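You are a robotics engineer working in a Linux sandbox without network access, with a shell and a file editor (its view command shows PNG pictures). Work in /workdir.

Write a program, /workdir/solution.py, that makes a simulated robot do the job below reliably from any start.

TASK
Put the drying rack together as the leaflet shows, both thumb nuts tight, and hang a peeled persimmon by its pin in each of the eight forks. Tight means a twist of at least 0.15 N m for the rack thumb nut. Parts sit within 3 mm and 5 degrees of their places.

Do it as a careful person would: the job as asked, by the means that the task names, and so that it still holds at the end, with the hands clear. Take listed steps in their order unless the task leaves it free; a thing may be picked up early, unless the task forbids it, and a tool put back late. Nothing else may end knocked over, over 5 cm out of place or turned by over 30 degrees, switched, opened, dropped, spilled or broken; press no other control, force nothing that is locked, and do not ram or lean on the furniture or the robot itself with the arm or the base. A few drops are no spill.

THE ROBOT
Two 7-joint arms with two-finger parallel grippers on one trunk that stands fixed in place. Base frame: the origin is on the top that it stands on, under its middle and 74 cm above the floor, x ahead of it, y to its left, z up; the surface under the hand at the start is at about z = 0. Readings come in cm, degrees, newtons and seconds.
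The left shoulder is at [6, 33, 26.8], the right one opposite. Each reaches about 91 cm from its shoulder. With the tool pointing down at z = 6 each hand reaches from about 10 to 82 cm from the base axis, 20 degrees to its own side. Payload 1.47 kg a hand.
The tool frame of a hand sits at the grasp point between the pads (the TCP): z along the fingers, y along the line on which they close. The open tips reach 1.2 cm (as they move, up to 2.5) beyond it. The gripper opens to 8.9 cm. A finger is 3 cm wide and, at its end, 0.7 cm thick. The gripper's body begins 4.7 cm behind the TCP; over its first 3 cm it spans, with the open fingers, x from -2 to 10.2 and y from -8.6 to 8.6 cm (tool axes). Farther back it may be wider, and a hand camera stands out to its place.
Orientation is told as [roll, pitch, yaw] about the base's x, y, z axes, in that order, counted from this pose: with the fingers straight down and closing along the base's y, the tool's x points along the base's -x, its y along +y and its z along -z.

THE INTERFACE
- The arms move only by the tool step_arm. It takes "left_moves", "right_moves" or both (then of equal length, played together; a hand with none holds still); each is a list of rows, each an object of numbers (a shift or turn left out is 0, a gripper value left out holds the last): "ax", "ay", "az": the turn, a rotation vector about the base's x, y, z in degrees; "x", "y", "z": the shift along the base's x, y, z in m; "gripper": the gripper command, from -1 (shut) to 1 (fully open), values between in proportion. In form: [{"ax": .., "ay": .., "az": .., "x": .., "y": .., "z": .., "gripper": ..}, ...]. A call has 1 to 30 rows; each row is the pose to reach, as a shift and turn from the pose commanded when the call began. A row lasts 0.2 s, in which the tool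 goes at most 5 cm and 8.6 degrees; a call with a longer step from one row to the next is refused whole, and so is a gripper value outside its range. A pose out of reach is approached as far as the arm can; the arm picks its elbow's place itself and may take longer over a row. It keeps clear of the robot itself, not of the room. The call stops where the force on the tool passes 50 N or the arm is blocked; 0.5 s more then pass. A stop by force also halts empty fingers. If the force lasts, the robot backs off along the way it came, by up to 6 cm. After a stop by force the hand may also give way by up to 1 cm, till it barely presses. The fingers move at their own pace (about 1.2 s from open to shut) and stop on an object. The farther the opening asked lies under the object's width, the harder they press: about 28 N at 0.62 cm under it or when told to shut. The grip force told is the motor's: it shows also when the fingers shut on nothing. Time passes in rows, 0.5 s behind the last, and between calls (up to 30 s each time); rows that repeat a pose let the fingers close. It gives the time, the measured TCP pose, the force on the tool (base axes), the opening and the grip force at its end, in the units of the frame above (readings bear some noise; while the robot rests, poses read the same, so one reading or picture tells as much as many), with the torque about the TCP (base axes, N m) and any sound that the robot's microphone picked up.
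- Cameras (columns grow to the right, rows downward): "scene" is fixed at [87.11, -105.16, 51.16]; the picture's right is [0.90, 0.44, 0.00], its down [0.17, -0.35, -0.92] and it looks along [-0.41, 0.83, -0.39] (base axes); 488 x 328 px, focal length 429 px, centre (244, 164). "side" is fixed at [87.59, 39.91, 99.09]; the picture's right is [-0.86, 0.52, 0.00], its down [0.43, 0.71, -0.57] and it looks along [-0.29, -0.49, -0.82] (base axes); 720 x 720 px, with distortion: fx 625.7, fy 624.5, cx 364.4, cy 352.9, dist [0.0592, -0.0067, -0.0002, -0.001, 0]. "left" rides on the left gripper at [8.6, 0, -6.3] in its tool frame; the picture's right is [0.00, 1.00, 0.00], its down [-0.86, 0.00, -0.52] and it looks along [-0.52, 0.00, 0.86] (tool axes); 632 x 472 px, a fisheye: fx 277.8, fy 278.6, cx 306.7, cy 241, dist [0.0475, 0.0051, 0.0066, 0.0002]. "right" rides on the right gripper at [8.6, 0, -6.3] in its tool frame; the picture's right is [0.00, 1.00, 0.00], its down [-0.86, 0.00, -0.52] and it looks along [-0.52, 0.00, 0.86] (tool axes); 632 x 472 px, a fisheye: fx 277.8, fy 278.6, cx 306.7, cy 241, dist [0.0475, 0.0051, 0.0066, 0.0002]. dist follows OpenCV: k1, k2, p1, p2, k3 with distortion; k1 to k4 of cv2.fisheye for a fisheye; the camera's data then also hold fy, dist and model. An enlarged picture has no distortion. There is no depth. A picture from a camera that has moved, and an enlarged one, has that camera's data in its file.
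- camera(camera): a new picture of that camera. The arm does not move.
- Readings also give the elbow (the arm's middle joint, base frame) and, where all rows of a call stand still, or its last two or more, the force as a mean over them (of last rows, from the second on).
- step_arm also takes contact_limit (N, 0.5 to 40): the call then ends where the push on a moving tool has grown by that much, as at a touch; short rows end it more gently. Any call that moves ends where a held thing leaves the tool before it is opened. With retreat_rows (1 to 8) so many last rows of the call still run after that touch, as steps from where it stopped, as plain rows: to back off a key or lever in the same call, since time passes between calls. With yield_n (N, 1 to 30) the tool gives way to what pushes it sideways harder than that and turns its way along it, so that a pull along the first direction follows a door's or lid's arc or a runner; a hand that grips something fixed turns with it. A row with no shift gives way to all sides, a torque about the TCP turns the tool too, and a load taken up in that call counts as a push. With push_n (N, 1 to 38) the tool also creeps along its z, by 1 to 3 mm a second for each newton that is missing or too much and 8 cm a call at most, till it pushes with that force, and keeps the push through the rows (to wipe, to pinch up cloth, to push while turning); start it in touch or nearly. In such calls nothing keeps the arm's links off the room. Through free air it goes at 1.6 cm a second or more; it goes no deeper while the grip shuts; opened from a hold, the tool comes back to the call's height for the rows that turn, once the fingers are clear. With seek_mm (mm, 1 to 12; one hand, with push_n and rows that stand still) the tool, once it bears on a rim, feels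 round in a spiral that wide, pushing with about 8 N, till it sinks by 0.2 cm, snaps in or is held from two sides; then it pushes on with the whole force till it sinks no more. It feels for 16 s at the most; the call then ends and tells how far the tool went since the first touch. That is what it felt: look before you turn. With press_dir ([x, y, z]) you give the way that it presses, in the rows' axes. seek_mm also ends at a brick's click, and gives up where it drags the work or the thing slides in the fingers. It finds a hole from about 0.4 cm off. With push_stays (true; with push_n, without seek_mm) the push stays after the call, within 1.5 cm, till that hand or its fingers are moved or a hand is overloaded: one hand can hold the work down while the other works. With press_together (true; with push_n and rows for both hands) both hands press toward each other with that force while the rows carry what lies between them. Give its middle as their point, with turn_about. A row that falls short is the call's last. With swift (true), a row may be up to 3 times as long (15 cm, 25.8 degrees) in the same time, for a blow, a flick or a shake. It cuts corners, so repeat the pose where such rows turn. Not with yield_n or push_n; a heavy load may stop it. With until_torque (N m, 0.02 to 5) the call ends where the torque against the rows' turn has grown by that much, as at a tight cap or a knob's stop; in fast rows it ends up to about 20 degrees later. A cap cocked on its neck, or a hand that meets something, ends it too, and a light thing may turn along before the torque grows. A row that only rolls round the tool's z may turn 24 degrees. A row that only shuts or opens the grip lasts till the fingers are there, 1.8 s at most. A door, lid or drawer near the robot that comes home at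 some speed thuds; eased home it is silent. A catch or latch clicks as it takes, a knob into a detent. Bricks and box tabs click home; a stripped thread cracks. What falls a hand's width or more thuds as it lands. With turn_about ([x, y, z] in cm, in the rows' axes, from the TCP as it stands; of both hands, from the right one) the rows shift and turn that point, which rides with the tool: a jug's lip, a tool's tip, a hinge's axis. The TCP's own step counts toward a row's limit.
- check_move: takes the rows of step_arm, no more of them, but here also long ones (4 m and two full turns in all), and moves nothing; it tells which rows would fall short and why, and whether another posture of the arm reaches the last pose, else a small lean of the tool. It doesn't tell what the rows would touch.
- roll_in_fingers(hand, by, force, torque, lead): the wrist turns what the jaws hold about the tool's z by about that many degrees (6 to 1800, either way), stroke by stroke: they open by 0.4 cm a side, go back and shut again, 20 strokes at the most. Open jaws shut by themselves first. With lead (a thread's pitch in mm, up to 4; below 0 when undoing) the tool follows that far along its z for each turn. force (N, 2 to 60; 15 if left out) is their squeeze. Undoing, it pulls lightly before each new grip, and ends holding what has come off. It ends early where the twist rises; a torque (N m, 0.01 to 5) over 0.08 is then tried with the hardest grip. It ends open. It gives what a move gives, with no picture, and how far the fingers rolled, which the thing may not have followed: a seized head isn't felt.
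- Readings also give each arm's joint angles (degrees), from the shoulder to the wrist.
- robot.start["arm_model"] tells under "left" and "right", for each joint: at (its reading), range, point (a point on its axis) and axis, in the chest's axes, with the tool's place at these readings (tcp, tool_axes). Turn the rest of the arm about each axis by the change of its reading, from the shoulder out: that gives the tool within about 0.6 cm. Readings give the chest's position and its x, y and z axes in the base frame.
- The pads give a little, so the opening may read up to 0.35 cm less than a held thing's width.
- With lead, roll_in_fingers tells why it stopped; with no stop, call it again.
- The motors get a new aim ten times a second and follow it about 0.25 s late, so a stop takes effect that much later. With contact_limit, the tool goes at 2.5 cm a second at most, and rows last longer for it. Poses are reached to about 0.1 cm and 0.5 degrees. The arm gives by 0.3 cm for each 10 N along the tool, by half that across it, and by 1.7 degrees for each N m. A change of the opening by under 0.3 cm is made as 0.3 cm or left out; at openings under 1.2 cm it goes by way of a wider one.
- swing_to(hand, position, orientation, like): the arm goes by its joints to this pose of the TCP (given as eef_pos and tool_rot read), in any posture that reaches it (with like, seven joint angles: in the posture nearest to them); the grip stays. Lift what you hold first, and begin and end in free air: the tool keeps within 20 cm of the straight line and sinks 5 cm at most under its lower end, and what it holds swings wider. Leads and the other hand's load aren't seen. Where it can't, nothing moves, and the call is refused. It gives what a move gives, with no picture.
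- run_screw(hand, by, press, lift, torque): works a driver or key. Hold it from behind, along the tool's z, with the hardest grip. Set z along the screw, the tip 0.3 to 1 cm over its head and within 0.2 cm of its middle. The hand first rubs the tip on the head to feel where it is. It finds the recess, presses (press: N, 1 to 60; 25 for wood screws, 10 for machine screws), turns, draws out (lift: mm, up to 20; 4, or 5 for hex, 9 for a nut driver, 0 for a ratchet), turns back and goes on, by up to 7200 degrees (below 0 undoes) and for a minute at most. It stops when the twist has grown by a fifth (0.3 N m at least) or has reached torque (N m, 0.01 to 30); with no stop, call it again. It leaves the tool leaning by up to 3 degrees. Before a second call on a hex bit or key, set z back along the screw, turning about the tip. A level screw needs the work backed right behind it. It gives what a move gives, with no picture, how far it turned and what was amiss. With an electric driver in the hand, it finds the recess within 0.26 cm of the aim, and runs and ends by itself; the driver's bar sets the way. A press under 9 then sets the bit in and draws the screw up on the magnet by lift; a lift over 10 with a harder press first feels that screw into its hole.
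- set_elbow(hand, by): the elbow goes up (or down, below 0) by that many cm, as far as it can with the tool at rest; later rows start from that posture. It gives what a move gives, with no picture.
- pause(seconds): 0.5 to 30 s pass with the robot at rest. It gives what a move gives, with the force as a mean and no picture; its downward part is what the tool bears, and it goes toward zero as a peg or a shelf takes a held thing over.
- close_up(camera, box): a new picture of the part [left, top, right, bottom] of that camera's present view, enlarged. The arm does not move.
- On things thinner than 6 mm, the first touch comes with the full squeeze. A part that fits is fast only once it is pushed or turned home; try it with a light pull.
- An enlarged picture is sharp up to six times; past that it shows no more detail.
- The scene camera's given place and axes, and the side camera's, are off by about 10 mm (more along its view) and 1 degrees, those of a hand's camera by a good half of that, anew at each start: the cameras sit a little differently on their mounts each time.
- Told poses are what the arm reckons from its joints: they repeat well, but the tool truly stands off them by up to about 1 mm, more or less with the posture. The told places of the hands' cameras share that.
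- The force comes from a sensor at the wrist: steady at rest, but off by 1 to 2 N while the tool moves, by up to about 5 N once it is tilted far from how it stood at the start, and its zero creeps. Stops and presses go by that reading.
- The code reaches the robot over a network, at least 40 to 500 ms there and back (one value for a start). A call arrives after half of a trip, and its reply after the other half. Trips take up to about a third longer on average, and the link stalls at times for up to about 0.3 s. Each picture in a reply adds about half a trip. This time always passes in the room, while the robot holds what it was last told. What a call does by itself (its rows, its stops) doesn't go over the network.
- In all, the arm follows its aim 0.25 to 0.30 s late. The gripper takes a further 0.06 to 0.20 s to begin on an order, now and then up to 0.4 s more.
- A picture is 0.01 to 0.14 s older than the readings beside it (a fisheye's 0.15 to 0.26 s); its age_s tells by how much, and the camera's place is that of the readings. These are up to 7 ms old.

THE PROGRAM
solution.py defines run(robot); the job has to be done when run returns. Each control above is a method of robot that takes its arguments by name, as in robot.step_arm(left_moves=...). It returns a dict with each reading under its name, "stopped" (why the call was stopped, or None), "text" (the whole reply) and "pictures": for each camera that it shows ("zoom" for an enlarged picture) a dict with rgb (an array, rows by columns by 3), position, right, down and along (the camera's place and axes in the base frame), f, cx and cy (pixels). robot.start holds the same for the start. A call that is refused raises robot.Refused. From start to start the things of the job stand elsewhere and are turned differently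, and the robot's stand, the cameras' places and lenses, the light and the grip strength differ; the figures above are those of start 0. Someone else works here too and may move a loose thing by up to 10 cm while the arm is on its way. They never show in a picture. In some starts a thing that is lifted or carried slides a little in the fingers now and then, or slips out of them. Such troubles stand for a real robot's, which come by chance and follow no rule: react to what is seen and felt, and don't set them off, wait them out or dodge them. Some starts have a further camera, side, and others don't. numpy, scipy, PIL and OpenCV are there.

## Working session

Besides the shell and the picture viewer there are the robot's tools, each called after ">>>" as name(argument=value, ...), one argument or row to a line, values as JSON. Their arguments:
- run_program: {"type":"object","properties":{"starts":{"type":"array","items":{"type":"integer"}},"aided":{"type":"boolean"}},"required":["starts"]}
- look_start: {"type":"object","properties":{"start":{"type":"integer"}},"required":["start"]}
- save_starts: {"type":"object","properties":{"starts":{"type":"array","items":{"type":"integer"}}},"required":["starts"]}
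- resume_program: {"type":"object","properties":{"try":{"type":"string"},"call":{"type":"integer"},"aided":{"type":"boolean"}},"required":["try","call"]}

Start 0 reads:
time_s: 0.0
left_eef_pos: [38.16, 8.8, 29.92]
left_tool_rot: [0.0, 0.0, 0.0]
left_contact_force: [0.0, 0.0, 0.0]
left_ft_torque: [0.0, 0.0, 0.0]
left_opening: 8.87
left_gripper_force: 0.0
left_joint angles: [48.1, -15.1, -9.8, 120.6, -2.7, 74.2, -140.7]
left_elbow: [4.91, 35.6, 56.39]
right_eef_pos: [32.71, -62.86, 28.95]
right_tool_rot: [0.0, 0.0, 0.1]
right_contact_force: [0.0, 0.0, 0.0]
right_ft_torque: [0.0, 0.0, 0.0]
right_opening: 8.87
right_gripper_force: 0.0
right_joint angles: [-46.1, -15.1, -1.9, 122.5, -0.5, 72.6, 132.2]
right_elbow: [4.08, -31.3, 56.5]
chest position: [-0.0, 0.01, 26.8]
chest axes: [[1.0, 0.0004, 0.0], [-0.0004, 1.0, 0.0], [0.0, 0.0, 1.0]]
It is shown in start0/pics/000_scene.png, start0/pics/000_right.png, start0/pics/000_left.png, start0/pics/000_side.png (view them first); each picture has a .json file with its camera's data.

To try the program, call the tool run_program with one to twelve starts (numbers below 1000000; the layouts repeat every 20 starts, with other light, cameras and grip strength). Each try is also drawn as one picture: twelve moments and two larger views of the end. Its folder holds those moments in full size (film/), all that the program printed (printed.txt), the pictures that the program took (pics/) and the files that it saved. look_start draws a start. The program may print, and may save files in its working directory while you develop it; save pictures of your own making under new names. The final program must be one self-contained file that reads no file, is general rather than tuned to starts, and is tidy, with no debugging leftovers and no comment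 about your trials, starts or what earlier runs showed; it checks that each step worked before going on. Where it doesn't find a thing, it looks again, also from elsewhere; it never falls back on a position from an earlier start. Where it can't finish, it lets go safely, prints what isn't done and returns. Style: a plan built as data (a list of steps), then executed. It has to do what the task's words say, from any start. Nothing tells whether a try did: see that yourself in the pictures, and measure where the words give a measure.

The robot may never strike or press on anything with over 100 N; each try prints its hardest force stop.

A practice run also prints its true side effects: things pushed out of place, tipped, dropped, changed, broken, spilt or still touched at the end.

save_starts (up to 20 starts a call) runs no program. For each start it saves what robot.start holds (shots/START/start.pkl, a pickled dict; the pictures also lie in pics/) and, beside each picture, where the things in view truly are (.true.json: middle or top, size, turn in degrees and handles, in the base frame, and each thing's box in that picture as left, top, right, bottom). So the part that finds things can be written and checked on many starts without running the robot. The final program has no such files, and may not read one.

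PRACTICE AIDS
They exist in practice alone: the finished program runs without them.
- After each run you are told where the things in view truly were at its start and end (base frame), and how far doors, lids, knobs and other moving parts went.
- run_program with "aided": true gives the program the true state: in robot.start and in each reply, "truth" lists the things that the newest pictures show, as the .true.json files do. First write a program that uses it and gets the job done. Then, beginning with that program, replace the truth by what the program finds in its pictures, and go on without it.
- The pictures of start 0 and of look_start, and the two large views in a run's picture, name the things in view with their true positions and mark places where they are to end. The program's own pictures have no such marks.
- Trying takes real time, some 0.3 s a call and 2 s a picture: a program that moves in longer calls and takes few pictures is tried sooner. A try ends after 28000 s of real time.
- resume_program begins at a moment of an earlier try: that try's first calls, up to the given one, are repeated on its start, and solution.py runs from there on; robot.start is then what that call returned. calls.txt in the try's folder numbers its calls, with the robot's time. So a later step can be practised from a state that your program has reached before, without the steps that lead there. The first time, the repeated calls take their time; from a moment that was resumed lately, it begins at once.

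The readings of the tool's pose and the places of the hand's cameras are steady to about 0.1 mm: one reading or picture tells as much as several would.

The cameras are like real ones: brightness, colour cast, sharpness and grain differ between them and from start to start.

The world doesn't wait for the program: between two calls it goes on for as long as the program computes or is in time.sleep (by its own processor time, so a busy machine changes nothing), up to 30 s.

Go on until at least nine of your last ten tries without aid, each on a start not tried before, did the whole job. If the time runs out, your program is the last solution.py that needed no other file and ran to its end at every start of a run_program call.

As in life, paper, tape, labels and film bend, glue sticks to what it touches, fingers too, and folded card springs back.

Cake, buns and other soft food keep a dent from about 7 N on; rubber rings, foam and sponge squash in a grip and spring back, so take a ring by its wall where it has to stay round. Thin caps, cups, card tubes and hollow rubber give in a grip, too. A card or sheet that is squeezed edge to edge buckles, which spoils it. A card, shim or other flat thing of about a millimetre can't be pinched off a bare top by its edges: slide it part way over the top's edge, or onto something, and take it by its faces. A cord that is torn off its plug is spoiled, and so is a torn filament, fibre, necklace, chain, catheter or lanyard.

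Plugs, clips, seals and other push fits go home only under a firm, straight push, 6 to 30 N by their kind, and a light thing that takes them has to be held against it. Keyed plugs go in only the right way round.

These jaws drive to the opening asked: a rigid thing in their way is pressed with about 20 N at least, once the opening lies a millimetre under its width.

```bash
cd /workdir && ls -laR . | head -100 && nproc && free -g && python3 --version && pip list 2>/dev/null
```

```text
.:
total 16
drwxr-xr-x  4 agent agent 4096 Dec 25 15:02 .
drwxr-xr-x 22 root  root  4096 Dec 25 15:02 ..
drwxr-xr-x  2 agent agent 4096 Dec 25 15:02 pics
drwxr-xr-x  3 agent agent 4096 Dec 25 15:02 start0

./pics:
total 8
drwxr-xr-x 2 agent agent 4096 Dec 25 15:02 .
drwxr-xr-x 4 agent agent 4096 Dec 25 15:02 ..

./start0:
total 12
drwxr-xr-x 3 agent agent 4096 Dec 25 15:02 .
drwxr-xr-x 4 agent agent 4096 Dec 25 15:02 ..
drwxr-xr-x 2 agent agent 4096 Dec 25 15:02 pics

./start0/pics:
total 1856
drwxr-xr-x 2 agent agent   4096 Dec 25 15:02 .
drwxr-xr-x 3 agent agent   4096 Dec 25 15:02 ..
-rw-r--r-- 1 agent agent    264 Jan  1  1970 000_left.json
-rw-r--r-- 1 agent agent 477837 Jan  1  1970 000_left.png
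-rw-r--r-- 1 agent agent    268 Jan  1  1970 000_right.json
-rw-r--r-- 1 agent agent 373889 Jan  1  1970 000_right.png
-rw-r--r-- 1 agent agent    195 Jan  1  1970 000_scene.json
-rw-r--r-- 1 agent agent 285698 Jan  1  1970 000_scene.png
-rw-r--r-- 1 agent agent    274 Jan  1  1970 000_side.json
-rw-r--r-- 1 agent agent 732283 Jan  1  1970 000_side.png
2
               total        used        free      shared  buff/cache   available
Mem:               3           0           3           0           0           3
Swap:              0           0           0
Python 3.13.15
```

View /workdir/start0/pics/000_scene.png

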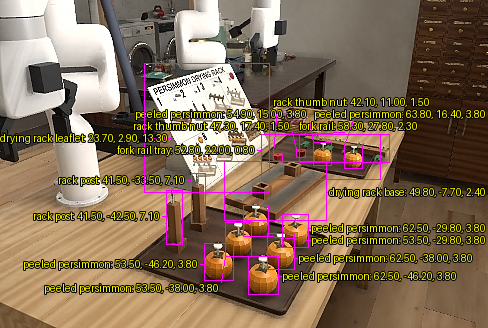

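View /workdir/start0/pics/000_side.png

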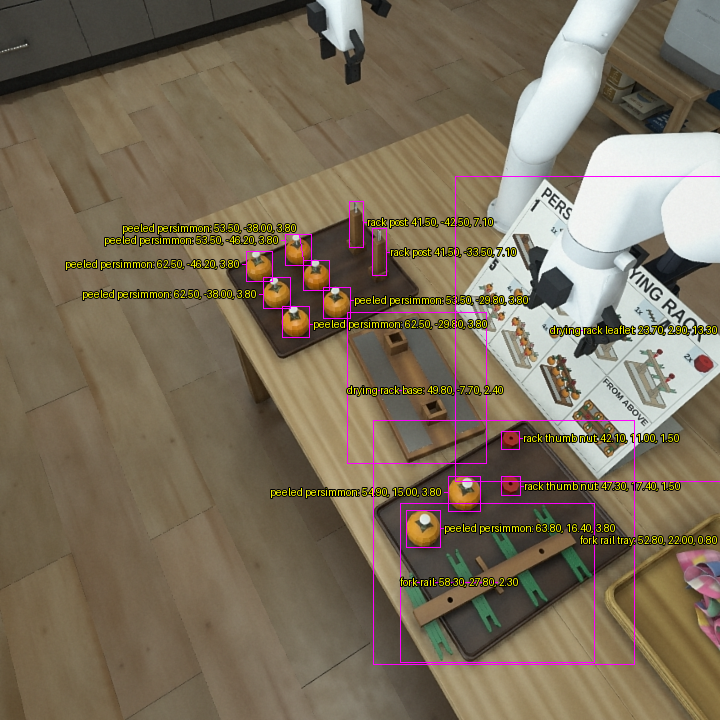

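View /workdir/start0/pics/000_left.png

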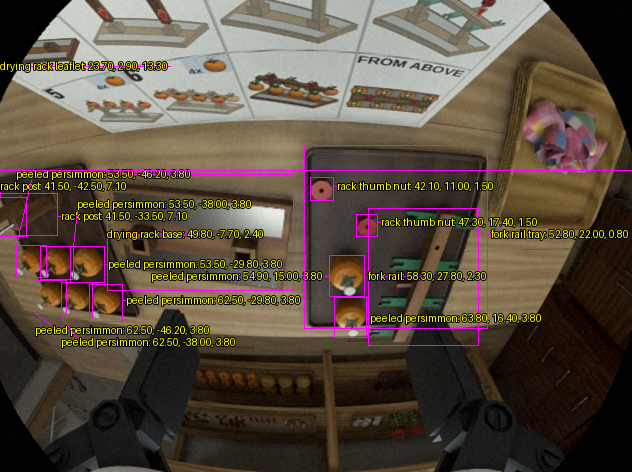

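View /workdir/start0/pics/000_right.png

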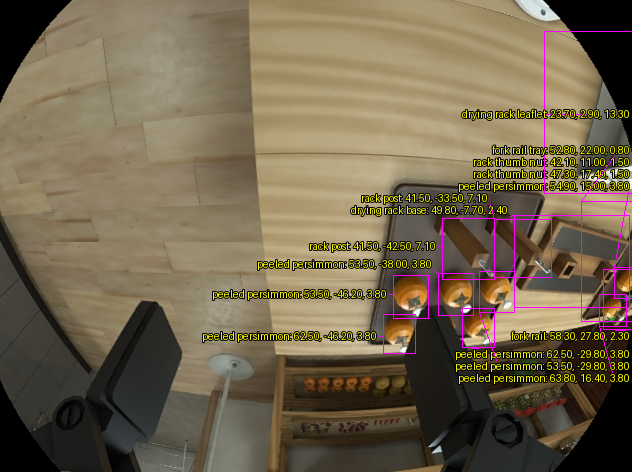

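>>> save_starts(
  starts=[0,1,2,3,4,5,6,7,8,9,10,11,12,13,14,15,16,17,18,19],
)

```text
shots/0: start.pkl, pics/000_scene.true.json, pics/000_right.true.json, pics/000_left.true.json, pics/000_side.true.json
shots/1: start.pkl, pics/000_scene.true.json, pics/000_right.true.json, pics/000_left.true.json, pics/000_side.true.json
shots/2: start.pkl, pics/000_scene.true.json, pics/000_right.true.json, pics/000_left.true.json, pics/000_side.true.json
shots/3: start.pkl, pics/000_scene.true.json, pics/000_right.true.json, pics/000_left.true.json, pics/000_side.true.json
shots/4: start.pkl, pics/000_scene.true.json, pics/000_right.true.json, pics/000_left.true.json, pics/000_side.true.json
shots/5: start.pkl, pics/000_scene.true.json, pics/000_right.true.json, pics/000_left.true.json, pics/000_side.true.json
shots/6: start.pkl, pics/000_scene.true.json, pics/000_right.true.json, pics/000_left.true.json, pics/000_side.true.json
shots/7: start.pkl, pics/000_scene.true.json, pics/000_right.true.json, pics/000_left.true.json, pics/000_side.true.json
shots/8: start.pkl, pics/000_scene.true.json, pics/000_right.true.json, pics/000_left.true.json, pics/000_side.true.json
shots/9: start.pkl, pics/000_scene.true.json, pics/000_right.true.json, pics/000_left.true.json, pics/000_side.true.json
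shots/10: start.pkl, pics/000_scene.true.json, pics/000_right.true.json, pics/000_left.true.json, pics/000_side.true.json
shots/11: start.pkl, pics/000_scene.true.json, pics/000_right.true.json, pics/000_left.true.json, pics/000_side.true.json
shots/12: start.pkl, pics/000_scene.true.json, pics/000_right.true.json, pics/000_left.true.json, pics/000_side.true.json
shots/13: start.pkl, pics/000_scene.true.json, pics/000_right.true.json, pics/000_left.true.json, pics/000_side.true.json
shots/14: start.pkl, pics/000_scene.true.json, pics/000_right.true.json, pics/000_left.true.json, pics/000_side.true.json
shots/15: start.pkl, pics/000_scene.true.json, pics/000_right.true.json, pics/000_left.true.json, pics/000_side.true.json
shots/16: start.pkl, pics/000_scene.true.json, pics/000_right.true.json, pics/000_left.true.json, pics/000_side.true.json
shots/17: start.pkl, pics/000_scene.true.json, pics/000_right.true.json, pics/000_left.true.json, pics/000_side.true.json
shots/18: start.pkl, pics/000_scene.true.json, pics/000_right.true.json, pics/000_left.true.json, pics/000_side.true.json
shots/19: start.pkl, pics/000_scene.true.json, pics/000_right.true.json, pics/000_left.true.json, pics/000_side.true.json
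```

```bash
cd /workdir && cat start0/pics/*.json; python3 -c "
import numpy, scipy, cv2, PIL
print(numpy.__version__, scipy.__version__, cv2.__version__, PIL.__version__)"; python3 -c "import matplotlib; print(matplotlib.__version__)"; python3 -c "import torch"; python3 -c "import sklearn"; which gcc g++ cc
```

```text
{"position": [29.56, 8.8, 36.2], "right": [-0.0011, 1.0, 0.0002], "down": [0.8561, 0.0009, 0.5169], "along": [0.5169, 0.0008, -0.8561], "f": 277.8, "cx": 306.7, "cy": 241.0, "fy": 278.6, "dist": [0.0475, 0.0051, 0.0066, 0.0002], "model": "fisheye", "age_s": 0.172}{"position": [24.08, -62.84, 35.28], "right": [-0.0021, 1.0, -0.0002], "down": [0.8563, 0.0019, 0.5164], "along": [0.5164, 0.0009, -0.8563], "f": 277.8, "cx": 306.7, "cy": 241.0, "fy": 278.6, "dist": [0.0475, 0.0051, 0.0066, 0.0002], "model": "fisheye", "age_s": 0.24}{"position": [87.11, -105.16, 51.16], "right": [0.8982, 0.4396, 0.0], "down": [0.1694, -0.346, -0.9228], "along": [-0.4057, 0.8289, -0.3852], "f": 429.3, "cx": 244.0, "cy": 164.0, "age_s": 0.019}{"position": [87.59, 39.91, 99.09], "right": [-0.8564, 0.5163, 0.0], "down": [0.4253, 0.7056, -0.5668], "along": [-0.2926, -0.4854, -0.8238], "f": 625.7, "cx": 364.4, "cy": 352.9, "fy": 624.5, "dist": [0.0592, -0.0067, -0.0002, -0.001, 0], "model": "radial", "age_s": 0.033}2.3.5 1.16.1 4.12.0 12.3.0Traceback (most recent call last):
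  File "<string>", line 1, in <module>
    import matplotlib; print(matplotlib.__version__)
    ^^^^^^^^^^^^^^^^^
ModuleNotFoundError: No module named 'matplotlib'
Traceback (most recent call last):
  File "<string>", line 1, in <module>
    import torch
ModuleNotFoundError: No module named 'torch'
Traceback (most recent call last):
  File "<string>", line 1, in <module>
    import sklearn
ModuleNotFoundError: No module named 'sklearn'
which: no gcc in (/usr/local/sbin:/usr/local/bin:/usr/sbin:/usr/bin:/sbin:/bin)
which: no g++ in (/usr/local/sbin:/usr/local/bin:/usr/sbin:/usr/bin:/sbin:/bin)
which: no cc in (/usr/local/sbin:/usr/local/bin:/usr/sbin:/usr/bin:/sbin:/bin)
```

```bash
cd /workdir && ls shots/0 shots/0/pics && python3 -c "
import json
d=json.load(open('shots/0/pics/000_side.true.json'))
for t in (d if isinstance(d,list) else d.items()): print(t)
import pickle
s=pickle.load(open('shots/0/start.pkl','rb'))
for k,v in s.items():
    if k=='pictures':
        for c,p in v.items(): print(c,{a:(b if a!='rgb' else b.shape) for a,b in p.items()})
    else: print(k,repr(v))
"
```

```text
shots/0:
pics
start.pkl

shots/0/pics:
000_left.json
000_left.png
000_left.true.json
000_right.json
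000_right.png
000_right.true.json
000_scene.json
000_scene.png
000_scene.true.json
000_side.json
000_side.png
000_side.true.json
('time_s', 0.0)
('things', [{'name': 'drying rack base', 'centre': [49.8, -7.7, 2.4], 'size': [28.0, 15.0, 4.8], 'yaw': 82.0, 'tilt': 0, 'foot_top_z': [0.0, 4.8], 'box': [347, 312, 486, 463]}, {'name': 'rack post', 'centre': [41.5, -42.5, 7.1], 'size': [2.0, 2.0, 13.2], 'yaw': 90.0, 'tilt': 0, 'foot_top_z': [0.5, 13.7], 'box': [349, 201, 363, 247]}, {'name': 'rack post', 'centre': [41.5, -33.5, 7.1], 'size': [2.0, 2.0, 13.2], 'yaw': 90.0, 'tilt': 0, 'foot_top_z': [0.5, 13.7], 'box': [372, 228, 386, 275]}, {'name': 'fork rail', 'centre': [58.3, 27.8, 2.3], 'size': [27.0, 12.2, 1.6], 'yaw': -5.0, 'tilt': 0, 'foot_top_z': [1.5, 3.1], 'box': [400, 503, 594, 662]}, {'name': 'peeled persimmon', 'centre': [62.5, -46.2, 3.8], 'size': [5.3, 5.3, 6.5], 'yaw': 90.0, 'tilt': 0, 'foot_top_z': [0.5, 7.0], 'box': [246, 251, 272, 281]}, {'name': 'peeled persimmon', 'centre': [62.5, -38.0, 3.8], 'size': [5.3, 5.3, 6.5], 'yaw': 127.0, 'tilt': 0, 'foot_top_z': [0.5, 7.0], 'box': [263, 277, 290, 308]}, {'name': 'peeled persimmon', 'centre': [62.5, -29.8, 3.8], 'size': [5.3, 5.3, 6.5], 'yaw': 164.0, 'tilt': 0, 'foot_top_z': [0.5, 7.0], 'box': [282, 306, 309, 337]}, {'name': 'peeled persimmon', 'centre': [53.5, -46.2, 3.8], 'size': [5.3, 5.3, 6.5], 'yaw': -159.0, 'tilt': 0, 'foot_top_z': [0.5, 7.0], 'box': [285, 234, 311, 265]}, {'name': 'peeled persimmon', 'centre': [53.5, -38.0, 3.8], 'size': [5.3, 5.3, 6.5], 'yaw': -122.0, 'tilt': 0, 'foot_top_z': [0.5, 7.0], 'box': [303, 260, 329, 290]}, {'name': 'peeled persimmon', 'centre': [53.5, -29.8, 3.8], 'size': [5.3, 5.3, 6.5], 'yaw': -85.0, 'tilt': 0, 'foot_top_z': [0.5, 7.0], 'box': [323, 287, 350, 318]}, {'name': 'peeled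 persimmon', 'centre': [63.8, 16.4, 3.8], 'size': [5.3, 5.3, 6.5], 'yaw': -89.0, 'tilt': 0, 'foot_top_z': [0.5, 7.0], 'box': [406, 510, 440, 547]}, {'name': 'peeled persimmon', 'centre': [54.9, 15.0, 3.8], 'size': [5.3, 5.3, 6.5], 'yaw': -10.0, 'tilt': 0, 'foot_top_z': [0.5, 7.0], 'box': [448, 476, 480, 511]}, {'name': 'rack thumb nut', 'centre': [47.3, 17.4, 1.5], 'size': [2.8, 2.8, 1.9], 'yaw': 8.0, 'tilt': 0, 'foot_top_z': [0.5, 2.4], 'box': [501, 476, 520, 495]}, {'name': 'rack thumb nut', 'centre': [42.1, 11.0, 1.5], 'size': [2.8, 2.8, 1.9], 'yaw': -29.0, 'tilt': 0, 'foot_top_z': [0.5, 2.4], 'box': [501, 431, 519, 449]}, {'name': 'drying rack leaflet', 'centre': [23.7, 2.9, 13.3], 'size': [42.0, 19.3, 26.5], 'yaw': 89.0, 'tilt': 0, 'foot_top_z': [0.0, 26.5], 'box': [455, 176, 736, 481]}, {'name': 'fork rail tray', 'centre': [52.8, 22.0, 0.8], 'size': [26.0, 32.0, 1.5], 'yaw': 91.0, 'tilt': 0, 'foot_top_z': [0.0, 1.5], 'box': [373, 420, 634, 664]}])
stopped None
text 'time_s: 0.0\nleft_eef_pos: [38.16, 8.8, 29.92]\nleft_tool_rot: [0.0, 0.0, 0.0]\nleft_contact_force: [0.0, 0.0, 0.0]\nleft_ft_torque: [0.0, 0.0, 0.0]\nleft_opening: 8.87\nleft_gripper_force: 0.0\nleft_joint angles: [48.1, -15.1, -9.8, 120.6, -2.7, 74.2, -140.7]\nleft_elbow: [4.91, 35.6, 56.39]\nright_eef_pos: [32.71, -62.86, 28.95]\nright_tool_rot: [0.0, 0.0, 0.1]\nright_contact_force: [0.0, 0.0, 0.0]\nright_ft_torque: [0.0, 0.0, 0.0]\nright_opening: 8.87\nright_gripper_force: 0.0\nright_joint angles: [-46.1, -15.1, -1.9, 122.5, -0.5, 72.6, 132.2]\nright_elbow: [4.08, -31.3, 56.5]\nchest position: [-0.0, 0.01, 26.8]\nchest axes: [[1.0, 0.0004, 0.0], [-0.0004, 1.0, 0.0], [0.0, 0.0, 1.0]]'
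time_s 0.0
left_eef_pos [38.16, 8.8, 29.92]
left_tool_rot [0.0, 0.0, 0.0]
left_contact_force [0.0, 0.0, 0.0]
left_ft_torque [0.0, 0.0, 0.0]
left_opening 8.87
left_gripper_force 0.0
left_joint angles [48.1, -15.1, -9.8, 120.6, -2.7, 74.2, -140.7]
left_elbow [4.91, 35.6, 56.39]
right_eef_pos [32.71, -62.86, 28.95]
right_tool_rot [0.0, 0.0, 0.1]
right_contact_force [0.0, 0.0, 0.0]
right_ft_torque [0.0, 0.0, 0.0]
right_opening 8.87
right_gripper_force 0.0
right_joint angles [-46.1, -15.1, -1.9, 122.5, -0.5, 72.6, 132.2]
right_elbow [4.08, -31.3, 56.5]
chest position [-0.0, 0.01, 26.8]
chest axes [[1.0, 0.0004, 0.0], [-0.0004, 1.0, 0.0], [0.0, 0.0, 1.0]]
scene {'position': array([  87.11, -105.16,   51.16]), 'right': array([0.8982, 0.4396, 0.    ]), 'down': array([ 0.1694, -0.346 , -0.9228]), 'along': array([-0.4057,  0.8289, -0.3852]), 'f': 429.3, 'cx': 244.0, 'cy': 164.0, 'age_s': 0.019, 'rgb': (328, 488, 3)}
right {'position': array([ 24.08, -62.84,  35.28]), 'right': array([-2.1e-03,  1.0e+00, -2.0e-04]), 'down': array([0.8563, 0.0019, 0.5164]), 'along': array([ 0.5164,  0.0009, -0.8563]), 'f': 277.8, 'cx': 306.7, 'cy': 241.0, 'fy': 278.6, 'dist': array([0.0475, 0.0051, 0.0066, 0.0002]), 'model': 'fisheye', 'age_s': 0.24, 'rgb': (472, 632, 3)}
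left {'position': array([29.56,  8.8 , 36.2 ]), 'right': array([-1.1e-03,  1.0e+00,  2.0e-04]), 'down': array([0.8561, 0.0009, 0.5169]), 'along': array([ 5.169e-01,  8.000e-04, -8.561e-01]), 'f': 277.8, 'cx': 306.7, 'cy': 241.0, 'fy': 278.6, 'dist': array([0.0475, 0.0051, 0.0066, 0.0002]), 'model': 'fisheye', 'age_s': 0.172, 'rgb': (472, 632, 3)}
side {'position': array([87.59, 39.91, 99.09]), 'right': array([-0.8564,  0.5163,  0.    ]), 'down': array([ 0.4253,  0.7056, -0.5668]), 'along': array([-0.2926, -0.4854, -0.8238]), 'f': 625.7, 'cx': 364.4, 'cy': 352.9, 'fy': 624.5, 'dist': array([ 0.0592, -0.0067, -0.0002, -0.001 ,  0.    ]), 'model': 'radial', 'age_s': 0.033, 'rgb': (720, 720, 3)}
arm_model {'left': {'at': [48.1, -15.06, -9.84, 120.63, -2.67, 74.19, -140.66], 'range': [[-175.0, 175.0], [-116.0, 118.0], [-175.0, 175.0], [-3.0, 181.0], [-175.0, 175.0], [-95.0, 178.0], [-175.0, 175.0]], 'point': [[6.0, 33.0, 0.0], [6.0, 33.0, 0.0], [0.92, 38.67, 28.3], [4.92, 35.55, 29.64], [32.28, 13.61, 27.79], [32.28, 13.61, 27.79], [38.17, 8.79, 18.09]], 'axis': [[0.0, 0.0, -1.0], [0.7443, 0.6678, 0.0], [0.1735, -0.1934, -0.9657], [0.6231, 0.7809, -0.0444], [-0.7446, 0.6097, 0.2717], [0.6336, 0.7737, 0.0004], [-0.0008, 0.0002, 1.0]], 'slides': [False, False, False, False, False, False, False], 'tcp': [38.18, 8.79, 3.11], 'tool_axes': [[-1.0, -0.0004, -0.0008], [-0.0004, 1.0, -0.0002], [0.0008, -0.0002, -1.0]]}, 'right': {'at': [-46.07, -15.12, -1.91, 122.49, -0.52, 72.57, 132.19], 'range': [[-175.0, 175.0], [-116.0, 118.0], [-175.0, 175.0], [-3.0, 181.0], [-175.0, 175.0], [-95.0, 178.0], [-175.0, 175.0]], 'point': [[6.0, -33.0, 0.0], [6.0, -33.0, 0.0], [0.7, -27.5, 28.29], [4.09, -31.26, 29.66], [27.56, -57.23, 26.83], [27.56, -57.23, 26.83], [32.68, -62.86, 17.13]], 'axis':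 [[0.0, 0.0, 1.0], [0.7202, 0.6938, 0.0], [-0.181, 0.1879, 0.9654], [0.7422, 0.6702, 0.0087], [0.6415, -0.7066, -0.2986], [0.7403, 0.6722, 0.0], [0.0006, -0.0007, -1.0]], 'slides': [False, False, False, False, False, False, False], 'tcp': [32.69, -62.87, 2.15], 'tool_axes': [[-1.0, -0.0009, -0.0006], [-0.0009, 1.0, -0.0007], [0.0006, -0.0007, -1.0]]}}
```

```bash
cd /workdir && cat > /tmp/a.py <<'E'
import json,pickle
import numpy as np, cv2
for s in range(20):
    th={}
    d=pickle.load(open(f'shots/{s}/start.pkl','rb'))
    for c in d['pictures']:
        for t in json.load(open(f'shots/{s}/pics/000_{c}.true.json'))['things']:
            th[(t['name'],tuple(t['centre']))]=t
    print('== start',s,list(d['pictures']),d['left_eef_pos'],d['right_eef_pos'],d['left_tool_rot'],d['right_tool_rot'],d['chest position'], d['pictures']['scene']['position'],d['pictures'].get('side',{}).get('position'))
    by={}
    for (n,c),t in sorted(th.items()): by.setdefault(n,[]).append(t)
    for n,l in by.items():
        print('  ',n,l[0]['size'],' '.join(f"({t['centre'][0]},{t['centre'][1]},{t['centre'][2]};{t['yaw']:.0f})" for t in l))
E
python3 /tmp/a.py
```

```text
== start 0 ['scene', 'right', 'left', 'side'] [38.16, 8.8, 29.92] [32.71, -62.86, 28.95] [0.0, 0.0, 0.0] [0.0, 0.0, 0.1] [-0.0, 0.01, 26.8] [  87.11 -105.16   51.16] [87.59 39.91 99.09]
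   drying rack base [28.0, 15.0, 4.8] (49.8,-7.7,2.4;82)
   drying rack leaflet [42.0, 19.3, 26.5] (23.7,2.9,13.3;89)
   fork rail [27.0, 12.2, 1.6] (58.3,27.8,2.3;-5)
   fork rail tray [26.0, 32.0, 1.5] (52.8,22.0,0.8;91)
   peeled persimmon [5.3, 5.3, 6.5] (53.5,-46.2,3.8;-159) (53.5,-38.0,3.8;-122) (53.5,-29.8,3.8;-85) (54.9,15.0,3.8;-10) (62.5,-46.2,3.8;90) (62.5,-38.0,3.8;127) (62.5,-29.8,3.8;164) (63.8,16.4,3.8;-89)
   rack post [2.0, 2.0, 13.2] (41.5,-42.5,7.1;90) (41.5,-33.5,7.1;90)
   rack thumb nut [2.8, 2.8, 1.9] (42.1,11.0,1.5;-29) (47.3,17.4,1.5;8)
== start 1 ['scene', 'right', 'left', 'side'] [45.01, 10.66, 24.61] [44.39, -24.93, 25.78] [0.0, 0.0, 0.0] [0.0, -0.1, 0.1] [0.0, 0.0, 26.79] [ 82.12 -98.17  34.99] [92.52 38.63 94.7 ]
   drying rack base [28.0, 15.0, 4.8] (48.2,-6.8,2.4;90)
   fork rail [27.0, 12.2, 1.6] (52.5,27.0,2.3;-180)
   fork rail tray [26.0, 32.0, 1.5] (52.5,22.0,0.8;90)
   peeled persimmon [5.3, 5.3, 6.5] (54.5,15.0,3.8;-11) (54.6,-45.2,3.8;-164) (55.3,-37.1,3.8;-127) (56.0,-28.9,3.8;-90) (63.0,15.0,3.8;-48) (63.6,-46.0,3.8;85) (64.3,-37.8,3.8;122) (67.4,-29.3,3.8;-146)
   persimmon tray [26.0, 32.0, 2.5] (54.3,-37.0,1.3;85)
   rack post [2.0, 2.0, 13.2] (43.0,-40.5,7.1;85) (43.7,-31.6,7.1;85)
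   rack thumb nut [2.8, 2.8, 1.9] (38.4,14.0,1.5;63) (48.5,15.0,1.5;86)
== start 2 ['scene', 'right', 'left', 'side'] [42.29, 18.83, 26.62] [42.18, -19.22, 31.33] [0.0, 0.0, 0.0] [0.0, -0.1, -0.1] [0.0, -0.01, 26.78] [108.57 -82.09  54.82] [86.86 64.77 73.7 ]
   drying rack base [28.0, 15.0, 4.8] (51.8,-4.5,2.4;176)
   drying rack leaflet [42.0, 19.3, 26.5] (24.2,-6.5,13.3;92)
   fork rail [27.0, 12.2, 1.6] (52.0,27.4,2.3;-179)
   fork rail tray [26.0, 32.0, 1.5] (52.1,22.4,0.8;91)
   peeled persimmon [5.3, 5.3, 6.5] (53.5,-46.2,3.8;-159) (53.5,-38.0,3.8;-122) (53.5,-29.8,3.8;-85) (54.2,15.4,3.8;-10) (62.5,-46.2,3.8;90) (62.5,-38.0,3.8;127) (62.7,15.5,3.8;-47) (66.8,-21.9,3.3;14)
   rack post [2.0, 2.0, 13.2] (41.5,-42.5,7.1;90) (41.5,-33.5,7.1;90)
   rack thumb nut [2.8, 2.8, 1.9] (39.6,12.3,1.5;-151) (47.7,14.1,1.5;-91)
== start 3 ['scene', 'right', 'left', 'side'] [36.62, 13.8, 32.75] [41.37, -20.53, 31.82] [-0.1, 0.0, 0.1] [0.1, 0.0, 0.0] [-0.02, 0.0, 26.8] [115.39 -75.72  43.4 ] [92.14 64.94 66.77]
   drying rack base [28.0, 15.0, 4.8] (51.4,-7.2,2.4;164)
   drying rack leaflet [42.0, 19.3, 26.5] (23.6,-8.8,13.3;93)
   fork rail [27.0, 12.2, 1.6] (52.5,27.0,2.3;-180)
   peeled persimmon [5.3, 5.3, 6.5] (51.3,-33.9,3.8;99) (54.5,15.0,3.8;-11) (54.9,-42.4,3.8;-163) (56.0,-26.0,3.8;-89) (63.0,15.0,3.8;-48) (63.9,-43.0,3.8;86) (64.4,-34.8,3.8;123) (65.0,-26.7,3.8;160)
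   persimmon tray [26.0, 32.0, 2.5] (54.5,-34.2,1.3;86)
   rack post [2.0, 2.0, 13.2] (43.2,-37.9,7.1;86) (43.8,-28.9,7.1;86)
   rack thumb nut [2.8, 2.8, 1.9] (34.1,21.1,1.0;-79) (45.2,13.4,1.5;178)
== start 4 ['scene', 'right', 'left', 'side'] [42.65, 18.11, 26.08] [42.11, -19.05, 29.09] [0.1, 0.0, 0.0] [-0.1, 0.1, 0.3] [0.0, 0.01, 26.8] [ 135.83 -103.39   67.93] [ 88.85 -57.19  95.3 ]
   drying rack base [28.0, 15.0, 4.8] (52.8,-4.4,2.4;-15)
   drying rack leaflet [42.0, 19.3, 26.5] (23.9,-2.9,13.3;90)
   fork rail [27.0, 12.2, 1.6] (52.5,27.0,2.3;-180)
   fork rail tray [26.0, 32.0, 1.5] (52.5,22.0,0.8;90)
   peeled persimmon [5.3, 5.3, 6.5] (54.9,13.3,3.8;90) (55.3,-46.8,3.8;-160) (55.5,-38.6,3.8;-123) (55.6,-30.4,3.8;-86) (63.0,15.0,3.8;-48) (64.3,-46.9,3.8;89) (64.5,-38.7,3.8;126) (67.4,-21.4,3.3;-104)
   rack post [2.0, 2.0, 13.2] (43.4,-42.9,7.1;89) (43.5,-33.9,7.1;89)
   rack thumb nut [2.8, 2.8, 1.9] (43.0,11.9,1.5;-178) (48.4,11.7,1.5;43)
== start 5 ['scene', 'right', 'left', 'side'] [43.5, 15.87, 24.91] [35.86, -15.71, 31.4] [0.0, 0.0, 0.0] [0.0, 0.0, 0.0] [-0.0, 0.0, 26.8] [112.76 -78.04  53.72] [98.76 63.46 65.65]
   drying rack base [28.0, 15.0, 4.8] (49.1,-7.5,2.4;87)
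   drying rack leaflet [42.0, 19.3, 26.5] (24.8,-6.8,13.3;90)
   fork rail [27.0, 12.2, 1.6] (52.5,27.0,2.3;-180)
   fork rail tray [26.0, 32.0, 1.5] (52.5,22.0,0.8;90)
   peeled persimmon [5.3, 5.3, 6.5] (54.5,15.0,3.8;-11) (54.7,-29.6,3.8;-83) (55.0,-37.8,3.8;-120) (55.4,-46.0,3.8;-157) (63.0,15.0,3.8;-48) (63.7,-29.3,3.8;166) (64.0,-37.4,3.8;129) (64.4,-45.6,3.8;92)
   rack post [2.0, 2.0, 13.2] (42.9,-33.8,7.1;92) (43.3,-42.8,7.1;92)
   rack thumb nut [2.8, 2.8, 1.9] (39.8,12.2,1.5;-149) (44.6,13.9,1.5;89)
== start 6 ['scene', 'right', 'left', 'side'] [38.06, 9.18, 30.32] [43.08, -23.76, 35.2] [0.0, 0.0, 0.0] [0.0, 0.0, 0.0] [-0.01, 0.0, 26.8] [ 111.62 -120.86   52.25] [107.18  48.32  74.61]
   drying rack base [28.0, 15.0, 4.8] (55.7,-8.6,2.4;89)
   drying rack leaflet [42.0, 19.3, 26.5] (23.8,-13.1,13.3;90)
   fork rail [27.0, 12.2, 1.6] (51.9,25.7,2.3;179)
   fork rail tray [26.0, 32.0, 1.5] (51.8,20.7,0.8;89)
   peeled persimmon [5.3, 5.3, 6.5] (52.9,-46.4,3.8;-159) (52.9,-38.2,3.8;-122) (53.0,-30.0,3.8;-85) (53.7,13.7,3.8;-12) (61.9,-46.5,3.8;90) (61.9,-38.3,3.8;127) (62.0,-30.1,3.8;164) (62.2,13.5,3.8;-49)
   rack post [2.0, 2.0, 13.2] (40.9,-42.6,7.1;90) (40.9,-33.6,7.1;90)
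   rack thumb nut [2.8, 2.8, 1.9] (42.7,10.1,1.5;-153) (46.2,13.8,1.5;89)
== start 7 ['scene', 'right', 'left', 'side'] [37.0, 12.76, 30.24] [38.84, -25.18, 32.68] [0.0, 0.1, 0.0] [0.0, -0.1, 0.1] [0.02, -0.01, 26.81] [103.24  72.77  33.56] [106.12 -59.77  79.68]
   drying rack base [28.0, 15.0, 4.8] (51.0,-5.5,2.4;-174)
   drying rack leaflet [42.0, 19.3, 26.5] (23.5,-1.6,13.3;93)
   fork rail [27.0, 12.2, 1.6] (54.4,28.2,2.3;1)
   fork rail tray [26.0, 32.0, 1.5] (51.8,20.5,0.8;89)
   peeled persimmon [5.3, 5.3, 6.5] (52.8,10.3,3.8;-19) (53.3,-29.9,3.8;-82) (53.8,-38.1,3.8;-119) (54.2,-46.3,3.8;-156) (61.2,15.0,3.8;85) (62.3,-29.4,3.8;167) (62.7,-37.6,3.8;130) (63.2,-45.8,3.8;93)
   rack post [2.0, 2.0, 13.2] (41.5,-34.2,7.1;93) (42.0,-43.2,7.1;93)
   rack thumb nut [2.8, 2.8, 1.9] (40.1,9.2,1.5;-154) (47.5,16.7,1.5;20)
== start 8 ['scene', 'right', 'left', 'side'] [44.08, 13.87, 26.54] [45.79, -20.77, 25.83] [0.1, 0.0, -0.1] [0.1, 0.0, 0.0] [-0.01, -0.02, 26.8] [ 95.23 -86.74  54.74] [102.21  43.59  82.89]
   drying rack base [28.0, 15.0, 4.8] (53.7,-7.8,2.4;-9)
   drying rack leaflet [42.0, 19.3, 26.5] (24.0,-8.0,13.3;90)
   fork rail [27.0, 12.2, 1.6] (55.3,26.9,2.3;179)
   fork rail tray [26.0, 32.0, 1.5] (52.5,22.0,0.8;90)
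   peeled persimmon [5.3, 5.3, 6.5] (49.7,-46.8,3.8;-66) (53.6,-38.5,3.8;-129) (54.5,15.0,3.8;-11) (54.6,-30.4,3.8;-92) (61.6,-47.8,3.8;83) (62.6,-39.6,3.8;120) (63.0,15.0,3.8;-48) (63.5,-31.5,3.8;157)
   rack post [2.0, 2.0, 13.2] (41.2,-41.6,7.1;83) (42.3,-32.6,7.1;83)
   rack thumb nut [2.8, 2.8, 1.9] (35.9,6.0,1.3;-16) (40.2,16.1,1.5;10)
== start 9 ['scene', 'right', 'left', 'side'] [37.8, 10.51, 33.28] [40.12, -23.2, 31.2] [0.1, 0.0, 0.1] [-0.1, -0.1, -0.1] [0.0, 0.0, 26.81] [ 108.18 -116.95   65.49] [101.36  47.34  80.91]
   drying rack base [28.0, 15.0, 4.8] (57.2,-7.6,2.4;-41)
   drying rack leaflet [42.0, 19.3, 26.5] (23.6,-7.9,13.3;87)
   fork rail [27.0, 12.2, 1.6] (52.5,27.0,2.3;-180)
   peeled persimmon [5.3, 5.3, 6.5] (48.2,-46.2,3.8;85) (50.4,-38.4,3.8;-10) (54.5,15.0,3.8;-11) (55.1,-29.9,3.8;-86) (63.0,15.0,3.8;-48) (63.7,-46.5,3.8;89) (63.9,-38.3,3.8;126) (64.1,-30.1,3.8;163)
   persimmon tray [26.0, 32.0, 2.5] (53.9,-38.0,1.3;89)
   rack post [2.0, 2.0, 13.2] (42.8,-42.3,7.1;89) (43.0,-33.3,7.1;89)
   rack thumb nut [2.8, 2.8, 1.9] (38.1,7.0,1.0;-25) (46.5,13.7,1.5;20)
== start 10 ['scene', 'right', 'left', 'side'] [36.69, 13.64, 33.7] [40.56, -71.33, 28.34] [0.0, 0.0, 0.0] [0.0, 0.0, 0.0] [-0.01, -0.02, 26.8] [111.86  63.79  44.05] [89.53 34.45 99.31]
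   drying rack base [28.0, 15.0, 4.8] (54.6,-5.1,2.4;14)
   drying rack leaflet [42.0, 19.3, 26.5] (24.0,-8.0,13.3;90)
   fork rail [27.0, 12.2, 1.6] (52.5,27.0,2.3;-180)
   fork rail tray [26.0, 32.0, 1.5] (52.5,22.0,0.8;90)
   peeled persimmon [5.3, 5.3, 6.5] (53.5,-46.3,3.8;-163) (54.0,-38.2,3.8;-126) (54.5,15.0,3.8;-11) (54.6,-30.0,3.8;-89) (62.5,-47.0,3.8;86) (63.0,-38.8,3.8;123) (63.0,15.0,3.8;-48) (66.8,-29.3,3.8;-156)
   rack post [2.0, 2.0, 13.2] (41.8,-41.8,7.1;86) (42.4,-32.9,7.1;86)
   rack thumb nut [2.8, 2.8, 1.9] (28.2,17.9,1.0;-33) (42.4,13.8,1.5;30)
== start 11 ['scene', 'right', 'left', 'side'] [36.92, 13.06, 31.76] [40.28, -22.85, 32.89] [0.1, -0.1, 0.0] [0.0, -0.1, 0.0] [-0.0, -0.0, 26.79] [123.4   52.49  52.74] [101.92 -74.6   71.52]
   drying rack base [28.0, 15.0, 4.8] (49.6,-9.1,2.4;90)
   drying rack leaflet [42.0, 19.3, 26.5] (24.9,1.7,13.3;91)
   fork rail [27.0, 12.2, 1.6] (52.4,25.9,2.3;-179)
   fork rail tray [26.0, 32.0, 1.5] (52.5,20.9,0.8;91)
   peeled persimmon [5.3, 5.3, 6.5] (54.6,14.0,3.8;-10) (55.2,-30.2,3.8;-84) (55.4,-38.4,3.8;-121) (55.5,-46.6,3.8;-158) (63.1,14.1,3.8;-47) (64.2,-30.0,3.8;165) (64.4,-38.2,3.8;128) (64.5,-46.4,3.8;91)
   rack post [2.0, 2.0, 13.2] (43.3,-34.1,7.1;91) (43.4,-43.1,7.1;91)
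   rack thumb nut [2.8, 2.8, 1.9] (42.4,17.0,1.5;85) (46.6,9.5,1.5;-20)
== start 12 ['scene', 'right', 'left', 'side'] [38.04, 9.11, 30.63] [39.83, -23.61, 33.5] [0.1, 0.0, 0.0] [0.0, 0.0, -0.1] [-0.0, -0.01, 26.82] [94.92 74.43 41.79] [ 104.62 -100.93   93.84]
   drying rack base [28.0, 15.0, 4.8] (52.0,-10.7,2.4;156)
   drying rack leaflet [42.0, 19.3, 26.5] (24.0,-8.0,13.3;90)
   fork rail [27.0, 12.2, 1.6] (52.5,27.0,2.3;-180)
   fork rail tray [26.0, 32.0, 1.5] (52.5,22.0,0.8;90)
   peeled persimmon [5.3, 5.3, 6.5] (46.4,-46.4,3.8;84) (52.6,-30.1,3.8;-84) (52.7,-38.3,3.8;-121) (54.5,15.0,3.8;-11) (61.6,-30.0,3.8;165) (61.7,-46.4,3.8;91) (63.0,15.0,3.8;-48) (63.9,-38.8,3.8;126)
   rack post [2.0, 2.0, 13.2] (40.6,-33.9,7.1;91) (40.7,-42.9,7.1;91)
   rack thumb nut [2.8, 2.8, 1.9] (36.4,7.1,1.0;-6) (47.0,12.2,1.5;159)
== start 13 ['scene', 'right', 'left', 'side'] [37.97, 9.48, 34.74] [29.1, -65.74, 33.34] [0.0, 0.0, 0.0] [0.0, -0.1, -0.1] [0.01, -0.01, 26.81] [83.15 69.98 58.45] [ 127.59 -114.15   84.11]
   drying rack base [28.0, 15.0, 4.8] (52.8,-13.3,2.4;161)
   drying rack leaflet [42.0, 19.3, 26.5] (23.7,-14.5,13.3;92)
   fork rail [27.0, 12.2, 1.6] (52.8,22.1,2.3;179)
   fork rail tray [26.0, 32.0, 1.5] (52.7,17.1,0.8;89)
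   peeled persimmon [5.3, 5.3, 6.5] (54.1,-34.8,3.8;-83) (54.4,-43.0,3.8;-120) (54.5,10.1,3.8;-12) (55.8,-51.9,3.8;-39) (63.0,9.9,3.8;-49) (63.1,-34.5,3.8;166) (63.4,-42.7,3.8;129) (63.7,-50.9,3.8;92)
   rack post [2.0, 2.0, 13.2] (42.2,-38.9,7.1;92) (42.6,-47.9,7.1;92)
   rack thumb nut [2.8, 2.8, 1.9] (28.8,13.6,1.0;-53) (48.0,6.1,1.5;-165)
== start 14 ['scene', 'right', 'left', 'side'] [36.51, 14.17, 32.44] [36.03, -15.28, 32.46] [0.0, 0.0, 0.0] [0.0, 0.0, 0.1] [0.01, 0.0, 26.8] [103.05  67.76  47.67] [ 81.18 -83.01  69.37]
   drying rack base [28.0, 15.0, 4.8] (54.6,-7.2,2.4;89)
   drying rack leaflet [42.0, 19.3, 26.5] (23.9,-8.4,13.3;91)
   fork rail [27.0, 12.2, 1.6] (52.5,27.0,2.3;-180)
   fork rail tray [26.0, 32.0, 1.5] (52.5,22.0,0.8;90)
   peeled persimmon [5.3, 5.3, 6.5] (54.5,15.0,3.8;-11) (54.9,-30.6,3.8;-82) (55.3,-38.7,3.8;-119) (55.8,-46.9,3.8;-156) (63.0,15.0,3.8;-48) (63.9,-30.1,3.8;167) (64.3,-38.3,3.8;130) (64.7,-46.4,3.8;93)
   rack post [2.0, 2.0, 13.2] (43.1,-34.9,7.1;93) (43.6,-43.9,7.1;93)
   rack thumb nut [2.8, 2.8, 1.9] (32.1,18.9,1.0;-104) (47.0,15.0,1.5;90)
== start 15 ['scene', 'right', 'left', 'side'] [43.37, 16.13, 28.78] [40.96, -21.57, 32.32] [0.0, 0.0, 0.1] [0.0, -0.1, 0.0] [-0.0, 0.01, 26.8] [93.56 77.54 45.11] [103.04 -70.26  77.21]
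   drying rack base [28.0, 15.0, 4.8] (54.0,-8.3,2.4;91)
   drying rack leaflet [42.0, 19.3, 26.5] (24.0,-8.0,13.3;90)
   fork rail [27.0, 12.2, 1.6] (52.5,27.1,2.3;-177)
   fork rail tray [26.0, 32.0, 1.5] (52.8,22.1,0.8;93)
   peeled persimmon [5.3, 5.3, 6.5] (53.5,-46.2,3.8;-159) (53.5,-38.0,3.8;-122) (53.5,-29.8,3.8;-85) (55.2,15.3,3.8;-8) (62.5,-46.2,3.8;90) (63.7,15.7,3.8;-45) (65.7,-36.3,3.8;165) (67.1,-21.7,3.3;102)
   rack post [2.0, 2.0, 13.2] (41.5,-42.5,7.1;90) (41.5,-33.5,7.1;90)
   rack thumb nut [2.8, 2.8, 1.9] (40.5,10.5,1.5;116) (45.9,10.8,1.5;96)
== start 16 ['scene', 'right', 'left', 'side'] [36.19, 14.94, 31.1] [42.16, -19.05, 31.54] [0.0, 0.0, 0.1] [0.0, 0.0, 0.0] [-0.0, 0.01, 26.8] [92.37 72.48 47.53] [137.28 111.05 105.39]
   drying rack base [28.0, 15.0, 4.8] (54.8,-7.0,2.4;87)
   drying rack leaflet [42.0, 19.3, 26.5] (23.8,-7.2,13.3;90)
   fork rail [27.0, 12.2, 1.6] (52.5,27.0,2.3;-180)
   fork rail tray [26.0, 32.0, 1.5] (52.5,22.0,0.8;90)
   peeled persimmon [5.3, 5.3, 6.5] (53.5,-46.2,3.8;-159) (53.5,-38.0,3.8;-122) (53.5,-29.8,3.8;-85) (54.5,15.0,3.8;-11) (62.5,-46.2,3.8;90) (62.5,-38.0,3.8;127) (63.0,15.0,3.8;-48) (68.5,-21.3,3.3;-50)
   rack post [2.0, 2.0, 13.2] (41.5,-42.5,7.1;90) (41.5,-33.5,7.1;90)
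   rack thumb nut [2.8, 2.8, 1.9] (26.4,18.1,1.0;-111) (47.0,15.0,1.5;90)
== start 17 ['scene', 'right', 'left', 'side'] [46.18, 3.39, 22.31] [38.57, -25.59, 31.55] [0.0, 0.0, 0.1] [0.0, 0.0, 0.0] [-0.02, -0.0, 26.81] [109.54 -92.08  48.33] [99.46 29.37 90.19]
   drying rack base [28.0, 15.0, 4.8] (52.6,-19.2,2.4;-4)
   drying rack leaflet [42.0, 19.3, 26.5] (24.0,-18.0,13.3;90)
   fork rail [27.0, 12.2, 1.6] (51.8,17.8,2.3;-179)
   fork rail tray [26.0, 32.0, 1.5] (51.8,12.8,0.8;91)
   peeled persimmon [5.3, 5.3, 6.5] (47.5,-56.1,3.8;83) (53.9,5.8,3.8;-10) (54.1,-47.8,3.8;-124) (54.4,-39.6,3.8;-87) (62.4,5.9,3.8;-47) (62.7,-56.4,3.8;88) (63.1,-48.2,3.8;125) (63.4,-40.0,3.8;162)
   rack post [2.0, 2.0, 13.2] (41.9,-51.8,7.1;88) (42.3,-42.8,7.1;88)
   rack thumb nut [2.8, 2.8, 1.9] (40.8,-3.6,1.3;-177) (46.3,7.9,1.5;162)
== start 18 ['scene', 'right', 'left', 'side'] [44.4, 12.7, 25.81] [49.54, -28.71, 25.93] [0.0, 0.1, -0.1] [0.0, 0.0, 0.0] [0.01, 0.0, 26.8] [114.3  -79.88  33.28] [ 96.7   57.95 120.06]
   drying rack base [28.0, 15.0, 4.8] (53.8,-6.1,2.4;21)
   fork rail [27.0, 12.2, 1.6] (58.5,27.1,2.3;177)
   fork rail tray [26.0, 32.0, 1.5] (52.6,22.3,0.8;89)
   peeled persimmon [5.3, 5.3, 6.5] (53.7,-46.4,3.8;-161) (54.0,-38.2,3.8;-124) (54.3,-30.0,3.8;-87) (54.5,15.3,3.8;-12) (62.7,-46.7,3.8;88) (63.0,15.2,3.8;-49) (63.3,-30.3,3.8;162) (64.5,-39.0,3.8;63)
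   persimmon tray [26.0, 32.0, 2.5] (53.0,-38.1,1.3;88)
   rack post [2.0, 2.0, 13.2] (41.8,-42.2,7.1;88) (42.2,-33.2,7.1;88)
   rack thumb nut [2.8, 2.8, 1.9] (38.8,14.6,1.5;110) (45.7,14.8,1.5;-38)
== start 19 ['scene', 'right', 'left', 'side'] [44.72, 11.74, 27.82] [32.83, -21.21, 35.31] [0.0, 0.1, 0.0] [0.0, 0.1, 0.1] [-0.0, 0.01, 26.79] [89.72 72.39 55.1 ] [117.07  60.59 110.75]
   drying rack base [28.0, 15.0, 4.8] (55.5,-8.3,2.4;-80)
   drying rack leaflet [42.0, 19.3, 26.5] (24.3,-11.7,13.3;90)
   fork rail [27.0, 12.2, 1.6] (52.9,27.5,2.3;-178)
   fork rail tray [26.0, 32.0, 1.5] (53.0,22.5,0.8;92)
   peeled persimmon [5.3, 5.3, 6.5] (54.7,-30.4,3.8;-83) (55.0,-38.6,3.8;-120) (55.2,15.6,3.8;-9) (55.3,-46.8,3.8;-157) (63.7,-30.1,3.8;166) (63.7,15.8,3.8;-46) (64.0,-38.3,3.8;129) (64.3,-46.5,3.8;92)
   rack post [2.0, 2.0, 13.2] (42.8,-34.6,7.1;92) (43.2,-43.6,7.1;92)
   rack thumb nut [2.8, 2.8, 1.9] (34.1,22.0,1.0;118) (48.2,11.7,1.5;120)
```

```bash
cd /workdir && mkdir -p /tmp/v && cat > /tmp/a.py <<'E'
import json,pickle
import numpy as np, cv2
for cam,cols,sc in (('side',5,0.55),('scene',4,1),('left',4,0.78),('right',4,0.78)):
    ims=[]
    for s in range(20):
        d=pickle.load(open(f'shots/{s}/start.pkl','rb'))
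        im=cv2.resize(d['pictures'][cam]['rgb'][:,:,::-1],None,fx=sc,fy=sc,interpolation=cv2.INTER_AREA)
        im=np.ascontiguousarray(im)
        cv2.putText(im,str(s),(5,25),0,0.9,(0,255,255),2)
        ims.append(im)
    print(cam,set(i.shape for i in ims))
    H=max(i.shape[0] for i in ims);W=max(i.shape[1] for i in ims)
    ims=[cv2.copyMakeBorder(i,0,H-i.shape[0],0,W-i.shape[1],0) for i in ims]
    cv2.imwrite(f'/tmp/v/all_{cam}.jpg',np.vstack([np.hstack(ims[i:i+cols]) for i in range(0,20,cols)]))
E
python3 /tmp/a.py
```

```text
side {(396, 396, 3)}
scene {(328, 488, 3)}
left {(368, 493, 3)}
right {(368, 493, 3)}
```

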